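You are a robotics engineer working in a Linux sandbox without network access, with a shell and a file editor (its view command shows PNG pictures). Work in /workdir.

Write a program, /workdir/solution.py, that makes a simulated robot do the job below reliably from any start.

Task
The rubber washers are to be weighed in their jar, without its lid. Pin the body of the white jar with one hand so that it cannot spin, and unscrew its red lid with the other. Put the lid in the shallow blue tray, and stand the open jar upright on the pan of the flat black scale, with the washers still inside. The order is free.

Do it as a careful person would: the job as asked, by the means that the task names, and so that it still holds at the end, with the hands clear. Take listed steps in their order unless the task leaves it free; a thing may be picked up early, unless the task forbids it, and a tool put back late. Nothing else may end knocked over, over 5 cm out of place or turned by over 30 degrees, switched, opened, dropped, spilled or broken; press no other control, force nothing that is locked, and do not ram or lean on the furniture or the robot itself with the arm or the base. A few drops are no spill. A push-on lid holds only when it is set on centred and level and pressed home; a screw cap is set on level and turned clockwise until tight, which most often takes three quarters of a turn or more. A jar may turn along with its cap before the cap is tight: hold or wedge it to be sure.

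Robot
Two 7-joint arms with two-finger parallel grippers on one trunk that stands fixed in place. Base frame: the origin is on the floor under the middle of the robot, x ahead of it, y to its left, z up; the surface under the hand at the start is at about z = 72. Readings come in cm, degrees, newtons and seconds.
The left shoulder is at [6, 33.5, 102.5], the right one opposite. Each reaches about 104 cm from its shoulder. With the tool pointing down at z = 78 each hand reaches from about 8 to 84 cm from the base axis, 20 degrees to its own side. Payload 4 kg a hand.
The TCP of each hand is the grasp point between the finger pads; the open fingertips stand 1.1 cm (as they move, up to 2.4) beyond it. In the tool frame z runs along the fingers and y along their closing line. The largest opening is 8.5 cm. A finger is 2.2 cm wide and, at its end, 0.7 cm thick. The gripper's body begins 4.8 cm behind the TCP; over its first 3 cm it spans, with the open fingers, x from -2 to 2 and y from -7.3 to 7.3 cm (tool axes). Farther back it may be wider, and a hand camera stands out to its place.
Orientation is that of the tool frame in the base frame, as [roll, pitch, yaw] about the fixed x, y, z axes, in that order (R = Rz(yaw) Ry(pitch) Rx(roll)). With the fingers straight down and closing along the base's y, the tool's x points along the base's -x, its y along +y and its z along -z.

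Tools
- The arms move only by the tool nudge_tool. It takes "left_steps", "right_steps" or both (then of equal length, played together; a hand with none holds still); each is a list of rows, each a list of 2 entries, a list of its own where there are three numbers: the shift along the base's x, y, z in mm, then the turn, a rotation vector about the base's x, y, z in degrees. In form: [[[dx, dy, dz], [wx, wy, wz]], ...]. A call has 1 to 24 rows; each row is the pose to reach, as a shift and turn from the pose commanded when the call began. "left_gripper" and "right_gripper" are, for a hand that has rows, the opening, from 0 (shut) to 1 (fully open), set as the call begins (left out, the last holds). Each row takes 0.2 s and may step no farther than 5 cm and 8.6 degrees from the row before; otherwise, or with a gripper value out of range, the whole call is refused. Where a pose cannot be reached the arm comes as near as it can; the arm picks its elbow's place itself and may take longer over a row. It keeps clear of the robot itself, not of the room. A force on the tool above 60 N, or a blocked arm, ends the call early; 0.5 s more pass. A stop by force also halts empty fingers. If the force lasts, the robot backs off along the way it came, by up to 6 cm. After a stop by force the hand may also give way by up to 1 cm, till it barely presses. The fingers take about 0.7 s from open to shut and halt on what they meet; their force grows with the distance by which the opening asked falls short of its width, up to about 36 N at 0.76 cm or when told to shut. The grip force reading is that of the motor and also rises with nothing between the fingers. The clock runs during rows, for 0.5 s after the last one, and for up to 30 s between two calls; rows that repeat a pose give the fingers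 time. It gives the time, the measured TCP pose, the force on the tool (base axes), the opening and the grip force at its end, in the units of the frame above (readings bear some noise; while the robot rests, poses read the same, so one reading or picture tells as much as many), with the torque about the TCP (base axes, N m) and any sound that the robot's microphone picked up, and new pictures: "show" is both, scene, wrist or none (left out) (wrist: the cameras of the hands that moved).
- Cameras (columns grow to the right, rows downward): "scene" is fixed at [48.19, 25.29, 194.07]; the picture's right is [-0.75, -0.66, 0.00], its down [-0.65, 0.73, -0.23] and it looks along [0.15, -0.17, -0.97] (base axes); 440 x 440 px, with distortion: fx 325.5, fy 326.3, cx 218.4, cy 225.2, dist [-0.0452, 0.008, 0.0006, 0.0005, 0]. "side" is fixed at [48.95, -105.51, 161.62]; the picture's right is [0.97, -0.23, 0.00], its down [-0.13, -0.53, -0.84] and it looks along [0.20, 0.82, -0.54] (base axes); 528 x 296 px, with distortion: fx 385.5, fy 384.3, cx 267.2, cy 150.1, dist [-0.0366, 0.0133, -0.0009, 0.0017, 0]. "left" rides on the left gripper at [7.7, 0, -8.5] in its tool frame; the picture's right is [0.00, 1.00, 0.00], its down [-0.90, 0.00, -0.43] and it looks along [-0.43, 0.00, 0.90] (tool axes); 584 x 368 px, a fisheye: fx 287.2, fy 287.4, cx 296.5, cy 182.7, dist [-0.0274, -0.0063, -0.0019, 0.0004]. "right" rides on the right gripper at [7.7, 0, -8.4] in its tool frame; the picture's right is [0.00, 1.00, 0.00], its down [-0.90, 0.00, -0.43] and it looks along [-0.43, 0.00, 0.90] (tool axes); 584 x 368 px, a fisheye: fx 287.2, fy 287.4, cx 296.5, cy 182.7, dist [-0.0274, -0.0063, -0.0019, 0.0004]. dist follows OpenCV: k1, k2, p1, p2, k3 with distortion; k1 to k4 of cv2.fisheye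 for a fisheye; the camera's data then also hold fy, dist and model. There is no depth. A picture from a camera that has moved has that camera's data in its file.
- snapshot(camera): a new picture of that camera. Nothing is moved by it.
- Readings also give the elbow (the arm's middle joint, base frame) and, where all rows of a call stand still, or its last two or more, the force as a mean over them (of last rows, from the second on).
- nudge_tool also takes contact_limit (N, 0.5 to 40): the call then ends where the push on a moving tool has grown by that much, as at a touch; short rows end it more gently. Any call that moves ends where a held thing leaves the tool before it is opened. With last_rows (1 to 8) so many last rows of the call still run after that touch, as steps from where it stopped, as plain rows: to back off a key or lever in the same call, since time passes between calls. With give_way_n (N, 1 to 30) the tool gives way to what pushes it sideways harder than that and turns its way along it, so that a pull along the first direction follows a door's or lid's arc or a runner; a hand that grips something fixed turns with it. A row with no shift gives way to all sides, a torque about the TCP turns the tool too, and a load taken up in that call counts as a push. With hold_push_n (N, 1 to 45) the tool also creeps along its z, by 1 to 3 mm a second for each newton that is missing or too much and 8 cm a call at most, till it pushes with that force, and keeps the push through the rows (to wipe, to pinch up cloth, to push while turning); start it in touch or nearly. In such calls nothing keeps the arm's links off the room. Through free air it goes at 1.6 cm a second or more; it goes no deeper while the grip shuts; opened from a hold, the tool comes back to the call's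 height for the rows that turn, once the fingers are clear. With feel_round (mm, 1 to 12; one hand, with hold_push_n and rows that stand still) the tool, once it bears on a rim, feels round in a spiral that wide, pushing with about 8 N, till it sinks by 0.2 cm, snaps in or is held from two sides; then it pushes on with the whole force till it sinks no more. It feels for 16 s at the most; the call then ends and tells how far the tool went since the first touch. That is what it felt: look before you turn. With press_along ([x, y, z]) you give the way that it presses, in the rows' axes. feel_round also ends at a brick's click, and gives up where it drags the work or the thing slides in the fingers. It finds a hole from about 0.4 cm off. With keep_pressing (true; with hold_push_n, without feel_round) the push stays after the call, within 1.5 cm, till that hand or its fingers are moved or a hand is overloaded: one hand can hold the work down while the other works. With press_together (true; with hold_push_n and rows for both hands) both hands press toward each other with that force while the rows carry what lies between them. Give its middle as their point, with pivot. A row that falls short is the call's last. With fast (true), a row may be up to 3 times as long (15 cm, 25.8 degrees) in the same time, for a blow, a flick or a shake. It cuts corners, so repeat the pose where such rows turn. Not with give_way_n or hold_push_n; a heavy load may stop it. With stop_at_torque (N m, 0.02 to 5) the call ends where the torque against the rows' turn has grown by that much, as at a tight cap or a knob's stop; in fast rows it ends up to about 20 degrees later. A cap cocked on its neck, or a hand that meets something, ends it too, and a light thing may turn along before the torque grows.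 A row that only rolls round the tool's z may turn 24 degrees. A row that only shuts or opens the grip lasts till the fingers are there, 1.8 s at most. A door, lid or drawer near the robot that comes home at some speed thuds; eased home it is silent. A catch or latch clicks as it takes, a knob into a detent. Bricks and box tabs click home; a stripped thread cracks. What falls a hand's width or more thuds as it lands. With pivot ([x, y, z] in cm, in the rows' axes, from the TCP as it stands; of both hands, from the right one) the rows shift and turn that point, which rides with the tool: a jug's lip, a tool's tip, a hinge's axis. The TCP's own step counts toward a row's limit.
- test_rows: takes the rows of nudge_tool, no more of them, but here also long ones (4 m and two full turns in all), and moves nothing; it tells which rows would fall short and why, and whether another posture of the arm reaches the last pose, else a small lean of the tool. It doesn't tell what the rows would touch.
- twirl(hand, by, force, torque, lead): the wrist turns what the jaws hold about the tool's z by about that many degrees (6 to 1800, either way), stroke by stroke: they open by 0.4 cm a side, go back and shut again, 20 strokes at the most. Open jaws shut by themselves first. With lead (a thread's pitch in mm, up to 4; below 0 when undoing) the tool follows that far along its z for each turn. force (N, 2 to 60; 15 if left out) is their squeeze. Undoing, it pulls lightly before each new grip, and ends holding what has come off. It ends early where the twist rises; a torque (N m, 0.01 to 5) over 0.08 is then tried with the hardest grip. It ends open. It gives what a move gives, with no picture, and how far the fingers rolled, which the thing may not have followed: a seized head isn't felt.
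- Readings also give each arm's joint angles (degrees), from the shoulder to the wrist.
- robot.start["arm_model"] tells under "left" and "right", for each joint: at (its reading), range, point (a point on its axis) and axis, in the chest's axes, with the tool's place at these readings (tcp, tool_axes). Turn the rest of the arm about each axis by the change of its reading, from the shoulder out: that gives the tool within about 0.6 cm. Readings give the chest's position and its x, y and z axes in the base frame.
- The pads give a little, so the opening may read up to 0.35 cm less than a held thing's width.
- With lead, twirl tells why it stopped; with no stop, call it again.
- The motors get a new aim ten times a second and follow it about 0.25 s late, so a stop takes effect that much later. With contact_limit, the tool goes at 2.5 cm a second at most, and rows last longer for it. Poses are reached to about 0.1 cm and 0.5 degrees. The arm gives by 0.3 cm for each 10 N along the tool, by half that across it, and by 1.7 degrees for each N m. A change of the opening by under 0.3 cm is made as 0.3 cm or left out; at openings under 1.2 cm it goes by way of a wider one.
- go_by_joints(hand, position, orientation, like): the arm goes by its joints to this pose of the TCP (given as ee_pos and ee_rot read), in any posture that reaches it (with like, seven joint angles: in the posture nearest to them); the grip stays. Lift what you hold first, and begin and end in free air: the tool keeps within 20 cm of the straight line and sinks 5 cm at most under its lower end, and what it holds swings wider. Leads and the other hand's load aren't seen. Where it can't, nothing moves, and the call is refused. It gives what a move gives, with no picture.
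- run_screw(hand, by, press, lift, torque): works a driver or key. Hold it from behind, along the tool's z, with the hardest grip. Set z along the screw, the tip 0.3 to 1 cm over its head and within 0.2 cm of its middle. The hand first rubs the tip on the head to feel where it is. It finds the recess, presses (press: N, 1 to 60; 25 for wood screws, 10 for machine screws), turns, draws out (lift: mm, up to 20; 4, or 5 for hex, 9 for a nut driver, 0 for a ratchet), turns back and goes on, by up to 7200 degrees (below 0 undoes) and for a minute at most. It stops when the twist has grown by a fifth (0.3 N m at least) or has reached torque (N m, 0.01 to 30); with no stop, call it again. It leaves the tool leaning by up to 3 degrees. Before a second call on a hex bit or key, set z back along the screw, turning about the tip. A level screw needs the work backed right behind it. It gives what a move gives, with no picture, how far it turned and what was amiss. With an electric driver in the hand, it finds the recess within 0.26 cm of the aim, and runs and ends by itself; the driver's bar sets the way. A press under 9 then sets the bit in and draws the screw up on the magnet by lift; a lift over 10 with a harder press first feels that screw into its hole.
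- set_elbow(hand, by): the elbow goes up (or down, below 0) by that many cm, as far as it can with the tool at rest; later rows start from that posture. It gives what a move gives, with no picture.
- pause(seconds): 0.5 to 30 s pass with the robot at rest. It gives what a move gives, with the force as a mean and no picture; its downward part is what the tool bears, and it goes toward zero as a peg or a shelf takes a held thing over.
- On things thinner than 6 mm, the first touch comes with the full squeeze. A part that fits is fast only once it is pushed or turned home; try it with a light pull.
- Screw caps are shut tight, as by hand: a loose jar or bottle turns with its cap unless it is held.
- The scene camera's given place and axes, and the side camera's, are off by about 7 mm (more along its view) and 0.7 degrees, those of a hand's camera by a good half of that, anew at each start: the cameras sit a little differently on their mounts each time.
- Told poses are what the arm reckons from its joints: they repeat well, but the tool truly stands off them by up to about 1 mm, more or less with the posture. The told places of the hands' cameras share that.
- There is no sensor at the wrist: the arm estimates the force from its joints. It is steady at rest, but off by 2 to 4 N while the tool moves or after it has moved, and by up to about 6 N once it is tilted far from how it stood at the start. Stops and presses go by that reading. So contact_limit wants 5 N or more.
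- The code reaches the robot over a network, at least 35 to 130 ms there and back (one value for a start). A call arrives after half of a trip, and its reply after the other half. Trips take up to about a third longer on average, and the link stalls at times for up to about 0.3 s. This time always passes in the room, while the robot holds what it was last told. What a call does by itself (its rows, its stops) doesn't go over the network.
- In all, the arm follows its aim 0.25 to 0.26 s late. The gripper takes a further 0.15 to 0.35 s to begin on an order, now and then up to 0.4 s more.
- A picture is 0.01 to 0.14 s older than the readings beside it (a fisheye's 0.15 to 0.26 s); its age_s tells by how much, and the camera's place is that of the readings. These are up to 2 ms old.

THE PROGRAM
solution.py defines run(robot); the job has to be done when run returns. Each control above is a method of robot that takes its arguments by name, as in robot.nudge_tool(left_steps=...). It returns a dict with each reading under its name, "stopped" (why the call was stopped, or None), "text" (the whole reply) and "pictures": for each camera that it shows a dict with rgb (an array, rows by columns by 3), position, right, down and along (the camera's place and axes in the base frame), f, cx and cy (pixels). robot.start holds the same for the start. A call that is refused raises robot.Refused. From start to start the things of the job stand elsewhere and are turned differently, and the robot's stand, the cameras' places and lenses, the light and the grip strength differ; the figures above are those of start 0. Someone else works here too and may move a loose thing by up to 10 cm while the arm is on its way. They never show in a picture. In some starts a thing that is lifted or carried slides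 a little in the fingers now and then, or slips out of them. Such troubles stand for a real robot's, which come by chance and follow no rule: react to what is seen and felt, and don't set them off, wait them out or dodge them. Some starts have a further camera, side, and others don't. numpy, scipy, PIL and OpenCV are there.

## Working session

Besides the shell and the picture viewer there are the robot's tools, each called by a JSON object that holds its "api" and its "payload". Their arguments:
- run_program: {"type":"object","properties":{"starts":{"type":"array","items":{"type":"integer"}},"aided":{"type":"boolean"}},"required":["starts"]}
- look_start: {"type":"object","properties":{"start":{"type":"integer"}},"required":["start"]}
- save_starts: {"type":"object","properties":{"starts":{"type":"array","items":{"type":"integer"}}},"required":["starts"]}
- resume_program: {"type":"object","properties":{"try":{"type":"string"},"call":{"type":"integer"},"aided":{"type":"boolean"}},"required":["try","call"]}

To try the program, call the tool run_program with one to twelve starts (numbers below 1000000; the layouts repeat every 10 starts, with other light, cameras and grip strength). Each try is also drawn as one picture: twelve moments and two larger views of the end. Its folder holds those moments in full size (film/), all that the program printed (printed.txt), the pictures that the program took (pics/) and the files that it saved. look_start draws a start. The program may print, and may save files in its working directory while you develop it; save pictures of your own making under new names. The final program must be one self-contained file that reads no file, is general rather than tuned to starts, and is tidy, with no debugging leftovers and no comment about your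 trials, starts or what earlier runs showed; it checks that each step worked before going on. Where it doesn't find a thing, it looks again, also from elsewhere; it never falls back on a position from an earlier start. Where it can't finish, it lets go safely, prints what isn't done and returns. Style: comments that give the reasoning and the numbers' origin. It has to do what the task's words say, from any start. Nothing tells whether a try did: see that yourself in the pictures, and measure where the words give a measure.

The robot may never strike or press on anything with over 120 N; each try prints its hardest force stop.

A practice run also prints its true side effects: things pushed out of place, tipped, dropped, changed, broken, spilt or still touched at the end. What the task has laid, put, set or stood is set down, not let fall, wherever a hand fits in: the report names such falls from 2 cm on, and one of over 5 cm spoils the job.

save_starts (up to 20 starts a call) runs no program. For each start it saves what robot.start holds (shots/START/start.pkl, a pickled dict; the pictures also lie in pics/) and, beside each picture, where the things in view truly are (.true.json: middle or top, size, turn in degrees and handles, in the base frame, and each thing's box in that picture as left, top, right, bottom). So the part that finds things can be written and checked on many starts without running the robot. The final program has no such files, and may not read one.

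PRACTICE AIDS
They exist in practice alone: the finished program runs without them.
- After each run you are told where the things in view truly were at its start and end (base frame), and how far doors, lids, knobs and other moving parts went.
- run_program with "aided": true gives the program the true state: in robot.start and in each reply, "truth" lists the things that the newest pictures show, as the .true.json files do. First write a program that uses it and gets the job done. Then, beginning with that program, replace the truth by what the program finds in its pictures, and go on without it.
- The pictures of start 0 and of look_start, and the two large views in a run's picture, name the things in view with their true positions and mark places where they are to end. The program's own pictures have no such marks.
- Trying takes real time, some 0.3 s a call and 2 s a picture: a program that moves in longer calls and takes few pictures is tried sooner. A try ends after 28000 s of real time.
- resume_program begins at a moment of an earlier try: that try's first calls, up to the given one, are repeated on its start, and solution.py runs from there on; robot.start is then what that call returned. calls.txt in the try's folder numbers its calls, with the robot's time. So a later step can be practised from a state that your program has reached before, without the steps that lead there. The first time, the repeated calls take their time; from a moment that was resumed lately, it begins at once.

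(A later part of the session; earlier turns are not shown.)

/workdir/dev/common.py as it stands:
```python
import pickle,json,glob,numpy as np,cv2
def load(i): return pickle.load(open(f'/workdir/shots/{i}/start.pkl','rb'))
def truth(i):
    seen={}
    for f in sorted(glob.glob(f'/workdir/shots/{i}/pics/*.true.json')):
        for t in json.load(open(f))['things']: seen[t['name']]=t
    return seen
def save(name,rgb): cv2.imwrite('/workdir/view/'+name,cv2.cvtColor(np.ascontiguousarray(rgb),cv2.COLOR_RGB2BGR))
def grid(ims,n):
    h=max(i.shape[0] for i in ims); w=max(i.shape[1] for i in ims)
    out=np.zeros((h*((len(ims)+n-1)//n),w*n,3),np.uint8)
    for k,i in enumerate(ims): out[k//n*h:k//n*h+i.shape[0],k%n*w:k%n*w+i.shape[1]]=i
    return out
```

View /workdir/view/scene_a.png

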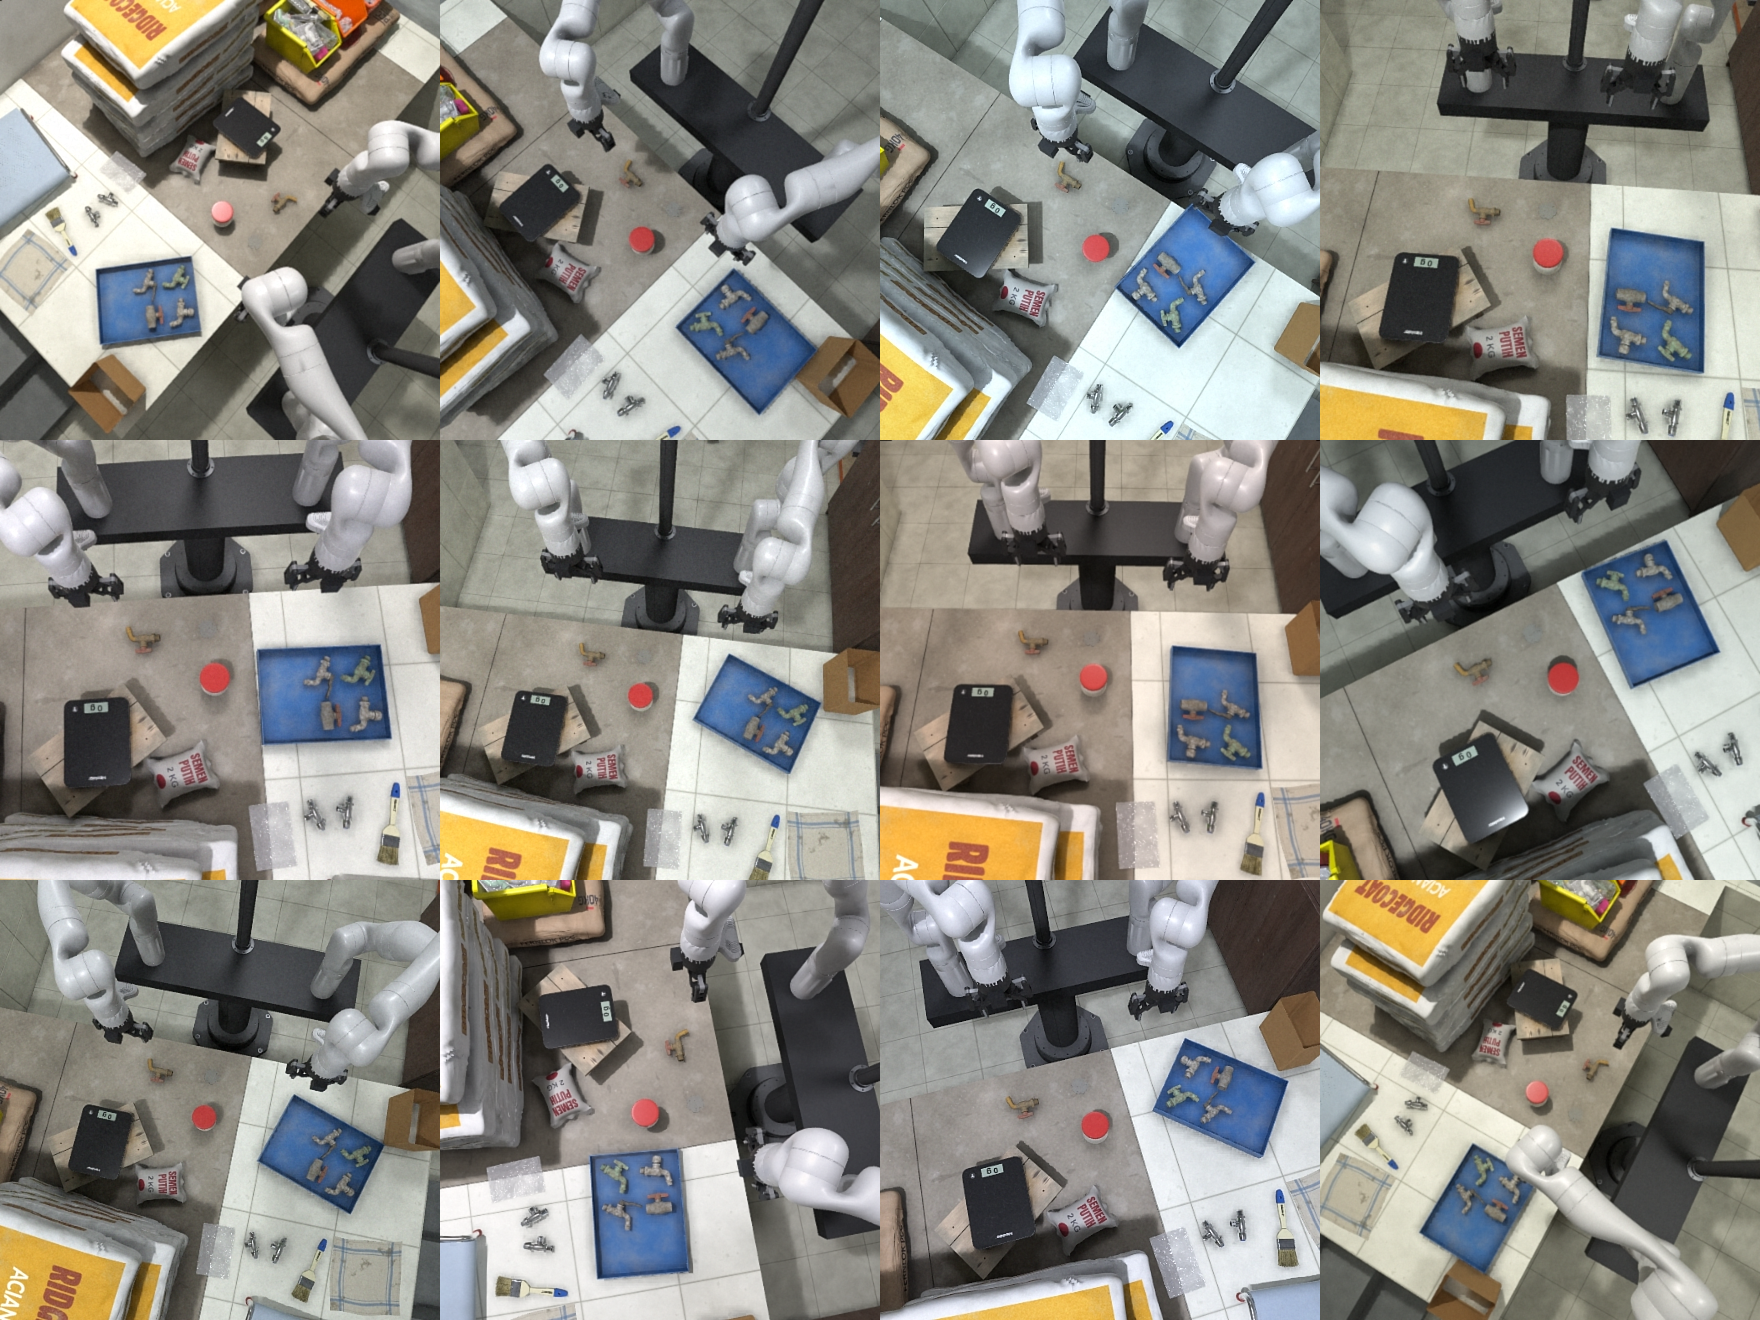

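View /workdir/view/side_a.png

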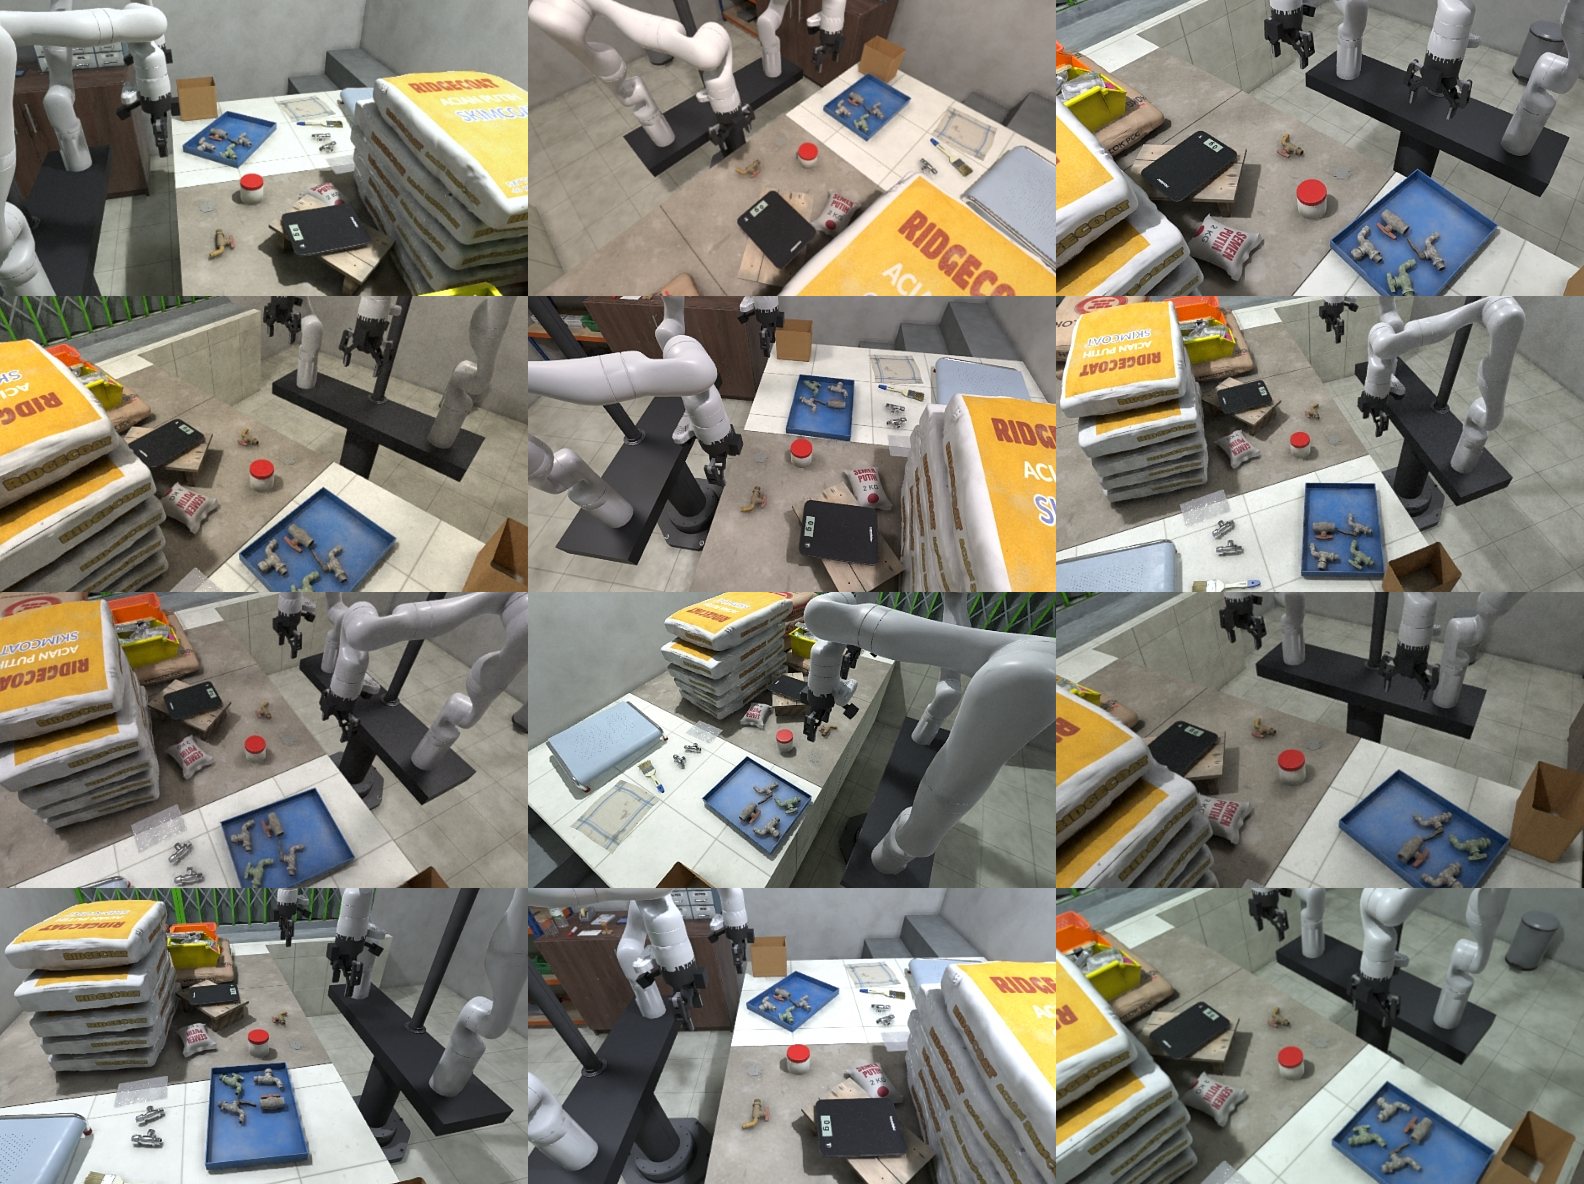

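```bash
cd /workdir/dev; python3 -c "
from common import *
ims=[]
for i in [1,2,3,4,6,7]:
    for c in ['left','right']: ims.append(load(i)['pictures'][c]['rgb'])
save('wrist_a.png',grid(ims,3))
ims=[]
for i in range(20):
    for c in ['side','left','right']:
        T={t['name']:t for t in json.load(open(f'/workdir/shots/{i}/pics/000_{c}.true.json'))['things']}
        if 'washer jar' in T and (c=='side' or i<3):
            b=T['washer jar']['box']; cx,cy=(b[0]+b[2])//2,(b[1]+b[3])//2-5
            im=load(i)['pictures'][c]['rgb'][max(cy-35,0):cy+35,max(cx-35,0):cx+35]
            ims.append(cv2.resize(im,None,fx=4,fy=4,interpolation=cv2.INTER_CUBIC))
save('jar_zoom.png',grid(ims[:24],6))
"
```

```text
(no output)
```

View /workdir/view/wrist_a.png

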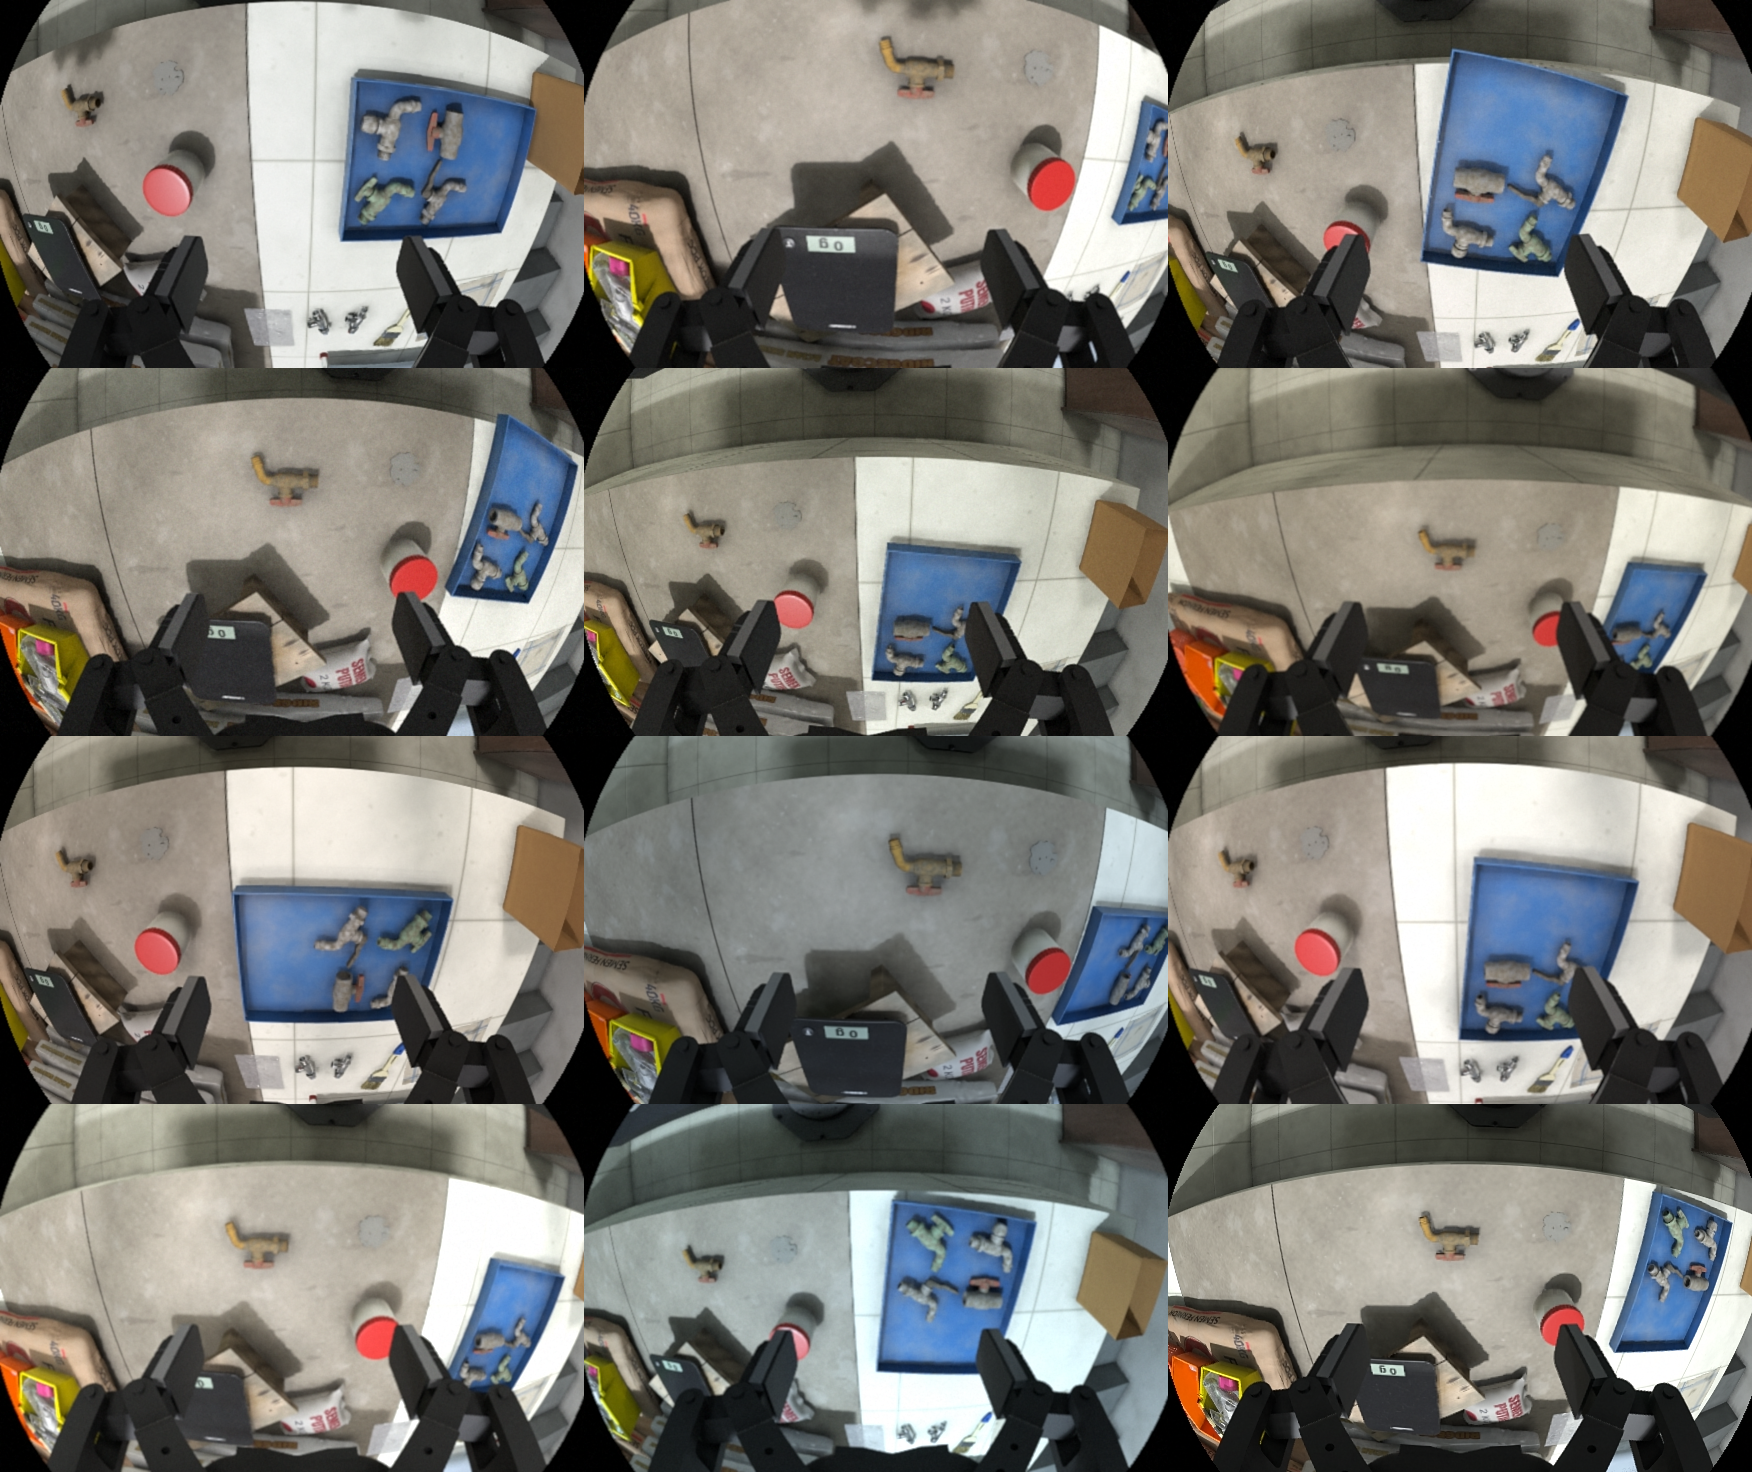

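View /workdir/view/jar_zoom.png

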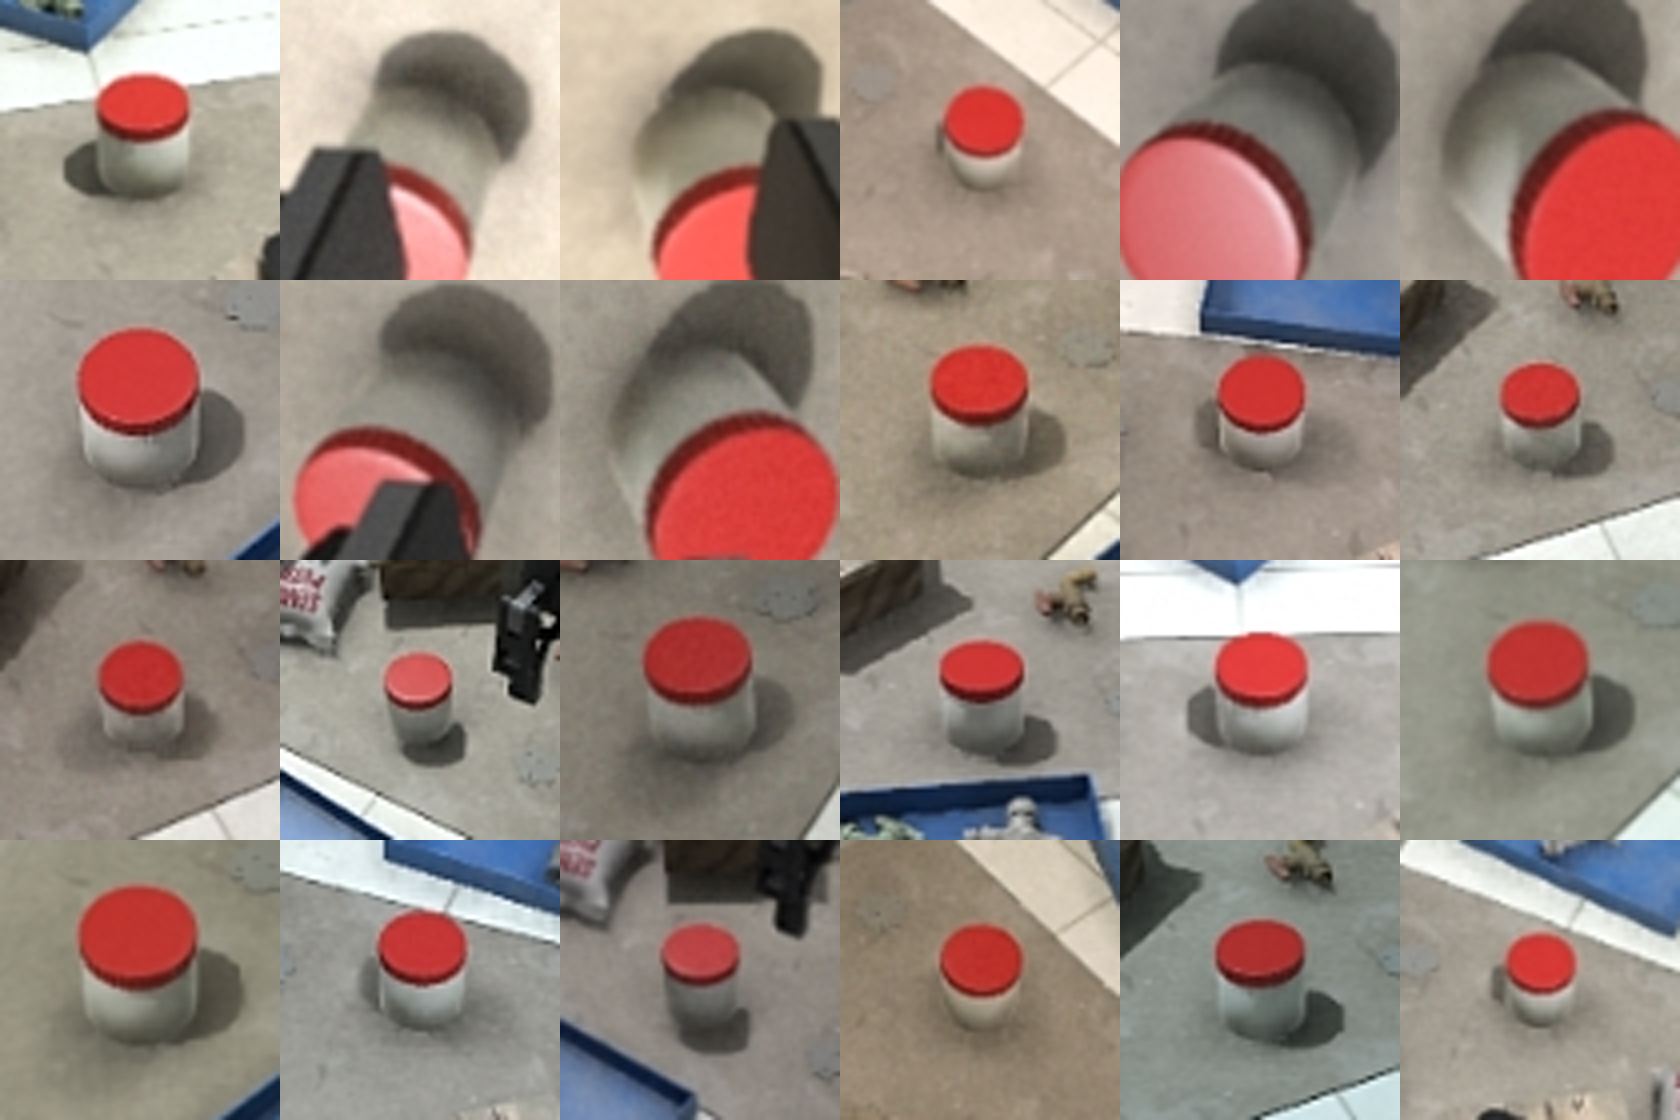

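```bash
cd /workdir/dev; cat >> common.py <<'E'
def project(cam,P):
    P=np.atleast_2d(P)-cam['position']
    x,y,z=P@cam['right'],P@cam['down'],P@cam['along']
    d=cam['dist']
    if cam['model']=='fisheye':
        r=np.hypot(x,y); th=np.arctan2(r,z); t2=th*th
        s=th*(1+t2*(d[0]+t2*(d[1]+t2*(d[2]+t2*d[3]))))/np.maximum(r,1e-9)
        u,v=x*s,y*s
    else:
        a,b=x/z,y/z; r2=a*a+b*b; k=1+r2*(d[0]+r2*(d[1]+r2*d[4]))
        u=a*k+2*d[2]*a*b+d[3]*(r2+2*a*a); v=b*k+d[2]*(r2+2*b*b)+2*d[3]*a*b
    return np.stack([cam['f']*u+cam['cx'],cam['fy']*v+cam['cy']],-1)
E
python3 -c "
from common import *
ims=[]
for i,h in [(0,'left'),(0,'right'),(4,'right'),(7,'left'),(10,'right'),(5,'left'),(9,'left'),(2,'left')]:
    s=load(i); cam=s['pictures']['side']
    p=np.array(s[h+'_ee_pos'])
    c=project(cam,p+[0,0,13])[0].astype(int)
    im=cv2.copyMakeBorder(cam['rgb'],100,100,100,100,cv2.BORDER_CONSTANT)[c[1]+100-70:c[1]+100+70,c[0]+100-45:c[0]+100+45]
    im=cv2.resize(im,None,fx=5,fy=5,interpolation=cv2.INTER_CUBIC)
    im=(255*(im/255.)**0.7).astype(np.uint8)
    for q in [[0,0,0],[-7.7,0,8.5],[0,0,14.2],[0,0,30.95],[8,0,17]]:
        u=((project(cam,p+q)[0]-c+[45,70]+.5)*5).astype(int); cv2.circle(im,tuple(map(int,u)),4,(255,0,0),-1)
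    ims.append(im)
save('hand.png',grid(ims,4))
"
```

```text
(no output)
```

View /workdir/view/hand.png

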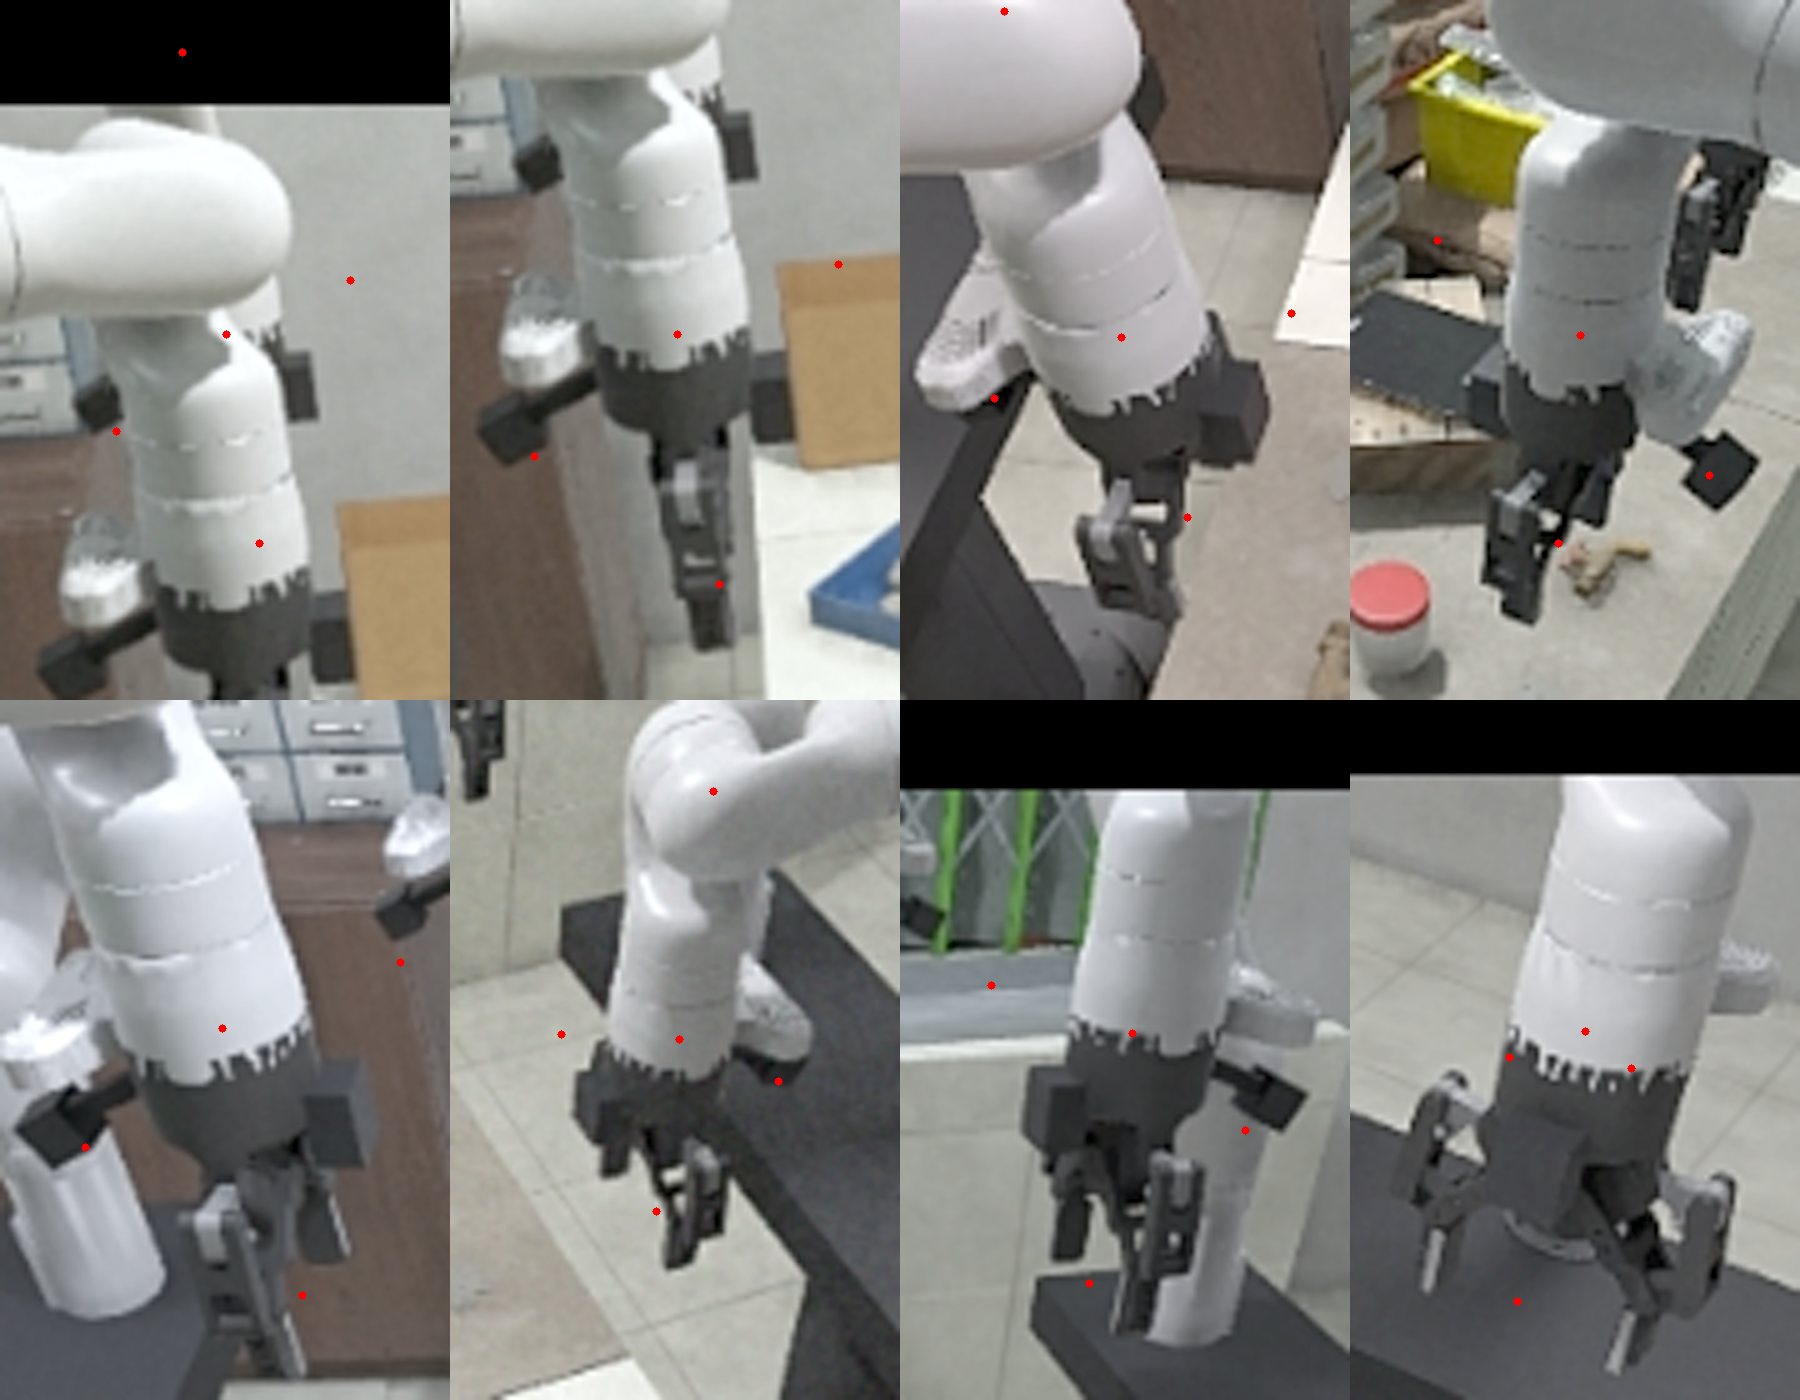

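```bash
cd /workdir/dev; cat > base.py <<'E'
import numpy as np, cv2, pickle
from scipy.spatial.transform import Rotation as Rot
UP=np.array([0,0,1.])
def azim(a): return np.array([np.cos(np.radians(a)),np.sin(np.radians(a)),0.])
def frame(x,z): return np.stack([x,np.cross(z,x),z],1)
def side_pose(psi,th):
    c,s=np.cos(np.radians(th)),np.sin(np.radians(th))
    return frame(s*azim(psi)+c*UP,c*azim(psi)-s*UP)
def top_pose(cam,lean):
    c,s=np.cos(np.radians(lean)),np.sin(np.radians(lean))
    return frame(c*azim(cam)-s*UP,-s*azim(cam)-c*UP)
def rpy(R): return Rot.from_matrix(R).as_euler('xyz',degrees=True).tolist()
class Bot:
    def __init__(s,robot):
        s.r=robot; s.last=robot.start; s.cmd={}; s.log=[]
        for h in('left','right'): s.cmd[h]=s.pose(h)
    def pose(s,h): return np.array(s.last[h+'_ee_pos'],float),Rot.from_euler('xyz',s.last[h+'_ee_rot'],degrees=True).as_matrix()
    def note(s,tag,r):
        if 'left_ee_pos' in r: s.last=r
        s.log.append((tag,r))
        return r
    def show(s,tag,h):
        r=s.last
        print(tag,'t',r['time_s'],h,r[h+'_ee_pos'],r[h+'_ee_rot'],'F',r[h+'_wrist_force'],'T',r[h+'_torque'],'w',r[h+'_grip_width'],r[h+'_grip_force'],'q',r[h+'_joint angles'],'stop',r['stopped'])
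    def rows(s,h,p,R,step=4.0,turn=8.):
        p0,R0=s.cmd[h]; d=np.array(p)-p0; w=Rot.from_matrix(R@R0.T).as_rotvec(degrees=True)
        n=max(1,int(np.ceil(max(np.linalg.norm(d)/step,np.linalg.norm(w)/turn))))
        return [[(d*10*k/n).tolist(),(w*k/n).tolist()] for k in range(1,n+1)]
    def move(s,h,p=None,R=None,step=4.,turn=8.,grip=None,hold=0,tag='',**kw):
        p=s.cmd[h][0] if p is None else np.array(p,float); R=s.cmd[h][1] if R is None else R
        rows=s.rows(h,p,R,step,turn); rows+=[rows[-1]]*hold
        if grip is not None: kw[h+'_gripper']=grip
        r=s.note(tag,s.r.nudge_tool(**{h+'_steps':rows},**kw))
        s.cmd[h]=s.pose(h) if r['stopped'] else (p,R)
        s.show(tag,h); return r
    def jump(s,h,p,R,like=None,tag=''):
        kw={} if like is None else {'like':like}
        r=s.note(tag,s.r.go_by_joints(hand=h,position=list(map(float,p)),orientation=rpy(R),**kw))
        s.cmd[h]=s.pose(h); s.show(tag,h); return r
    def snap(s,c,tag=''): return s.note(tag,s.r.snapshot(camera=c))
    def dump(s): pickle.dump(s.log,open('log.pkl','wb'))
def thing(r,name):
    t=r.get('truth')
    if isinstance(t,dict): t=t.get('things',t)
    for x in t or []:
        if x['name']==name: return x
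E
cat > e1.py <<'E'
def run(robot):
    b=Bot(robot)
    try:
        print(type(robot.start['truth']), str(robot.start['truth'])[:300])
        J=np.array(thing(robot.start,'washer jar')['centre']); J[2]=76.3
        psi=45; R=side_pose(psi,22); a=azim(psi)
        r=b.jump('right',J-14*a+[0,0,16],R,tag='jump'); print(r['text'])
        r=b.snap('right'); print(r.keys(), r['text'][:300])
        b.move('right',J-12*a+[0,0,3],R,show='both',tag='pre')
        b.move('right',J-6*a+[0,0,1],R,show='both',tag='pre2')
        b.move('right',J-0.4*a,R,step=1,show='both',tag='in',contact_limit=10)
        r=b.move('right',grip=0,show='both',tag='shut'); print(r['text'])
        print(thing(r,'washer jar'))
        b.move('right',J-0.4*a+[0,0,1.5],tag='lift',hold=3)
        W=J+[-13,0,0]; psi=60; R=side_pose(psi,22); a=azim(psi)
        b.move('right',W-0.4*a+[0,0,1.5],R,step=2,tag='carry')
        r=b.move('right',W-0.4*a,R,step=.5,tag='down',show='both',hold=3)
        print(thing(r,'washer jar'))
        L=W.copy(); L[2]=80.2
        RL=top_pose(psi,25)
        b.jump('left',L+[0,0,14]+5*a,RL,tag='ljump')
        b.move('left',L+[0,0,5]+2*a,RL,tag='lpre',show='both')
        b.snap('side')
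        for lean in(0,10,15,20,25,30):
            for d in(-75,-60,-45,-30,0,30,45,60,75):
                t=robot.test_rows(left_steps=[b.rows('left',L,top_pose(psi+d,lean),999,999)[-1]])
                print(lean,d,t['text'][:200].replace('\n',' | '))
    finally: b.dump()
E
cat base.py e1.py > ../solution.py
```

```text
(no output)
```

{"api": "run_program", "payload": {"starts": [4], "aided": true}}

```text
start 4: the program ran to its end; ended at 35 s after 66 calls; force stops 0; side effects: washer jar is still touched; picture: runs/002_start4/film.png
truly, at the start (base frame, cm): washer jar middle [64.0, 0.0, 76.0], turned -70.0 degrees; washer jar lid middle [64.0, 0.0, 79.5], turned -70.0 degrees; stock tray middle [69.7, 30.4, 73.7], turned -92.0 degrees; kitchen scale pan top [80.8, -31.0, 83.8], turned -90.0 degrees; brass tap middle [49.3, -20.2, 73.4], turned -91.0 degrees; brass tap handle middle [53.4, -20.1, 73.0], turned to 0.0 degrees (shut 0.0, open 90.0); kitchen scale tare button middle [70.4, -36.5, 83.9], slid to -0.0 (shut 0.0, open 0.2); black-lever tap middle [63.3, 30.1, 73.6], turned -28.0 degrees; kitchen scale middle [79.0, -31.0, 82.9], turned -90.0 degrees; black-lever tap handle middle [66.9, 33.1, 73.2], turned to 0.0 degrees (shut 0.0, open 90.0); tee-handled tap middle [63.5, 41.4, 73.8], turned -37.0 degrees; wooden footstool middle [80.8, -31.5, 77.0], turned -55.0 degrees; ball valve middle [76.0, 31.3, 74.1], turned -1.0 degrees; tee-handled tap handle middle [65.8, 44.8, 73.5], turned to 0.0 degrees (shut 0.0, open 90.0); ball valve handle middle [76.0, 34.3, 73.3], turned to 0.0 degrees (shut 0.0, open 90.0)
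truly, at the end (base frame, cm): washer jar middle [51.0, 0.1, 76.5], turned -55.0 degrees; washer jar lid middle [51.0, 0.1, 80.0], turned -55.0 degrees; stock tray middle [69.7, 30.4, 73.7], turned -92.0 degrees; kitchen scale pan top [80.8, -31.0, 83.8], turned -90.0 degrees; brass tap middle [49.3, -20.2, 73.4], turned -91.0 degrees; brass tap handle middle [53.4, -20.1, 73.0], turned to 0.0 degrees (shut 0.0, open 90.0); black-lever tap middle [63.3, 30.1, 73.6], turned -28.0 degrees; black-lever tap handle middle [66.9, 33.1, 73.2], turned to 0.0 degrees (shut 0.0, open 90.0); white cement pack middle [88.8, -10.5, 75.0]; ball valve middle [76.0, 31.3, 74.1], turned -1.0 degrees; kitchen scale tare button middle [70.4, -36.5, 83.9], slid to -0.0 (shut 0.0, open 0.2); ball valve handle middle [76.0, 34.3, 73.3], turned to 0.0 degrees (shut 0.0, open 90.0); kitchen scale middle [79.0, -31.0, 82.9], turned -90.0 degrees; wooden footstool middle [80.8, -31.5, 77.0], turned -55.0 degrees; tee-handled tap middle [63.5, 41.4, 73.8], turned -37.0 degrees
truly, parts that move: brass tap handle turns from 0 (shut) to 90 (open) degrees: 0 at the start, 0 to 0 on the way, 0 at the end; kitchen scale tare button slides from 0 (shut) to 2 (open) mm: -0 at the start, -0 to -0 on the way, -0 at the end; black-lever tap handle turns from 0 (shut) to 90 (open) degrees: 0 at the start, 0 to 0 on the way, 0 at the end; tee-handled tap handle turns from 0 (shut) to 90 (open) degrees: 0 at the start, 0 to 0 on the way, 0 at the end; ball valve handle turns from 0 (shut) to 90 (open) degrees: 0 at the start, 0 to 0 on the way, 0 at the end
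15.7 right [63.76, -0.36, 77.75] [179.9, -67.6, 45.2] F [0.4, -2.3, -2.6] T [0.05, -0.1, 0.32] w 8.0 47.9 q [-12.1, 77.3, -43.9, 111.8, 17.7, -47.8, 45.8] stop None
carry t 17.7 right [50.74, -0.33, 77.7] [-179.5, -67.6, 59.6] F [-0.1, -2.1, -1.8] T [-0.06, 0.04, 0.2] w 8.0 47.4 q [-18.1, 78.8, -42.5, 126.1, 31.8, -47.7, 49.5] stop None
down t 19.5 right [50.81, -0.31, 76.76] [-179.6, -67.8, 59.8] F [0.4, -2.6, 7.7] T [0.02, 0.17, 0.37] w 8.0 48.4 q [-18.1, 80.4, -41.8, 125.2, 33.1, -47.9, 49.7] stop None
{'name': 'washer jar', 'centre': [51.0, 0.1, 76.5], 'size': [8.0, 8.0, 8.0], 'yaw': -55.0, 'tilt': 0, 'foot_top_z': [72.4, 80.5]}
ljump t 31.3 left [53.49, 4.37, 94.21] [179.7, 25.0, 59.9] F [-1.6, -2.0, 0.6] T [0.64, 0.01, -0.16] w 8.53 0.2 q [28.7, 41.7, 21.3, 72.1, -38.4, 79.8, -60.5] stop None
lpre t 32.4 left [51.99, 1.69, 85.26] [-179.6, 25.0, 60.2] F [-0.1, -2.1, 0.9] T [0.63, 0.04, -0.17] w 8.53 0.0 q [31.7, 47.6, 20.3, 78.8, -42.4, 69.0, -56.4] stop None
0 -75 every row is in reach
0 -60 every row is in reach
0 -45 every row is in reach
0 -30 every row is in reach
0 0 every row is in reach
0 30 every row is in reach
0 45 every row is in reach
0 60 every row is in reach
0 75 every row is in reach
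10 -75 every row is in reach
10 -60 every row is in reach
10 -45 every row is in reach
10 -30 every row is in reach
10 0 every row is in reach
10 30 every row is in reach
10 45 every row is in reach
10 60 every row is in reach
10 75 every row is in reach
15 -75 every row is in reach
15 -60 every row is in reach
15 -45 every row is in reach
15 -30 every row is in reach
15 0 every row is in reach
15 30 every row is in reach
15 45 every row is in reach
15 60 every row is in reach
15 75 every row is in reach
20 -75 every row is in reach
20 -60 every row is in reach
20 -45 every row is in reach
20 -30 every row is in reach
20 0 every row is in reach
20 30 every row is in reach
20 45 every row is in reach
20 60 every row is in reach
20 75 every row is in reach
25 -75 every row is in reach
25 -60 every row is in reach
25 -45 every row is in reach
25 -30 every row is in reach
25 0 every row is in reach
25 30 every row is in reach
25 45 every row is in reach
25 60 every row is in reach
25 75 every row is in reach
30 -75 every row is in reach
30 -60 every row is in reach
30 -45 every row is in reach
30 -30 every row is in reach
30 0 every row is in reach
30 30 every row is in reach
30 45 every row is in reach
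30 60 every row is in reach
30 75 every row is in reach
```

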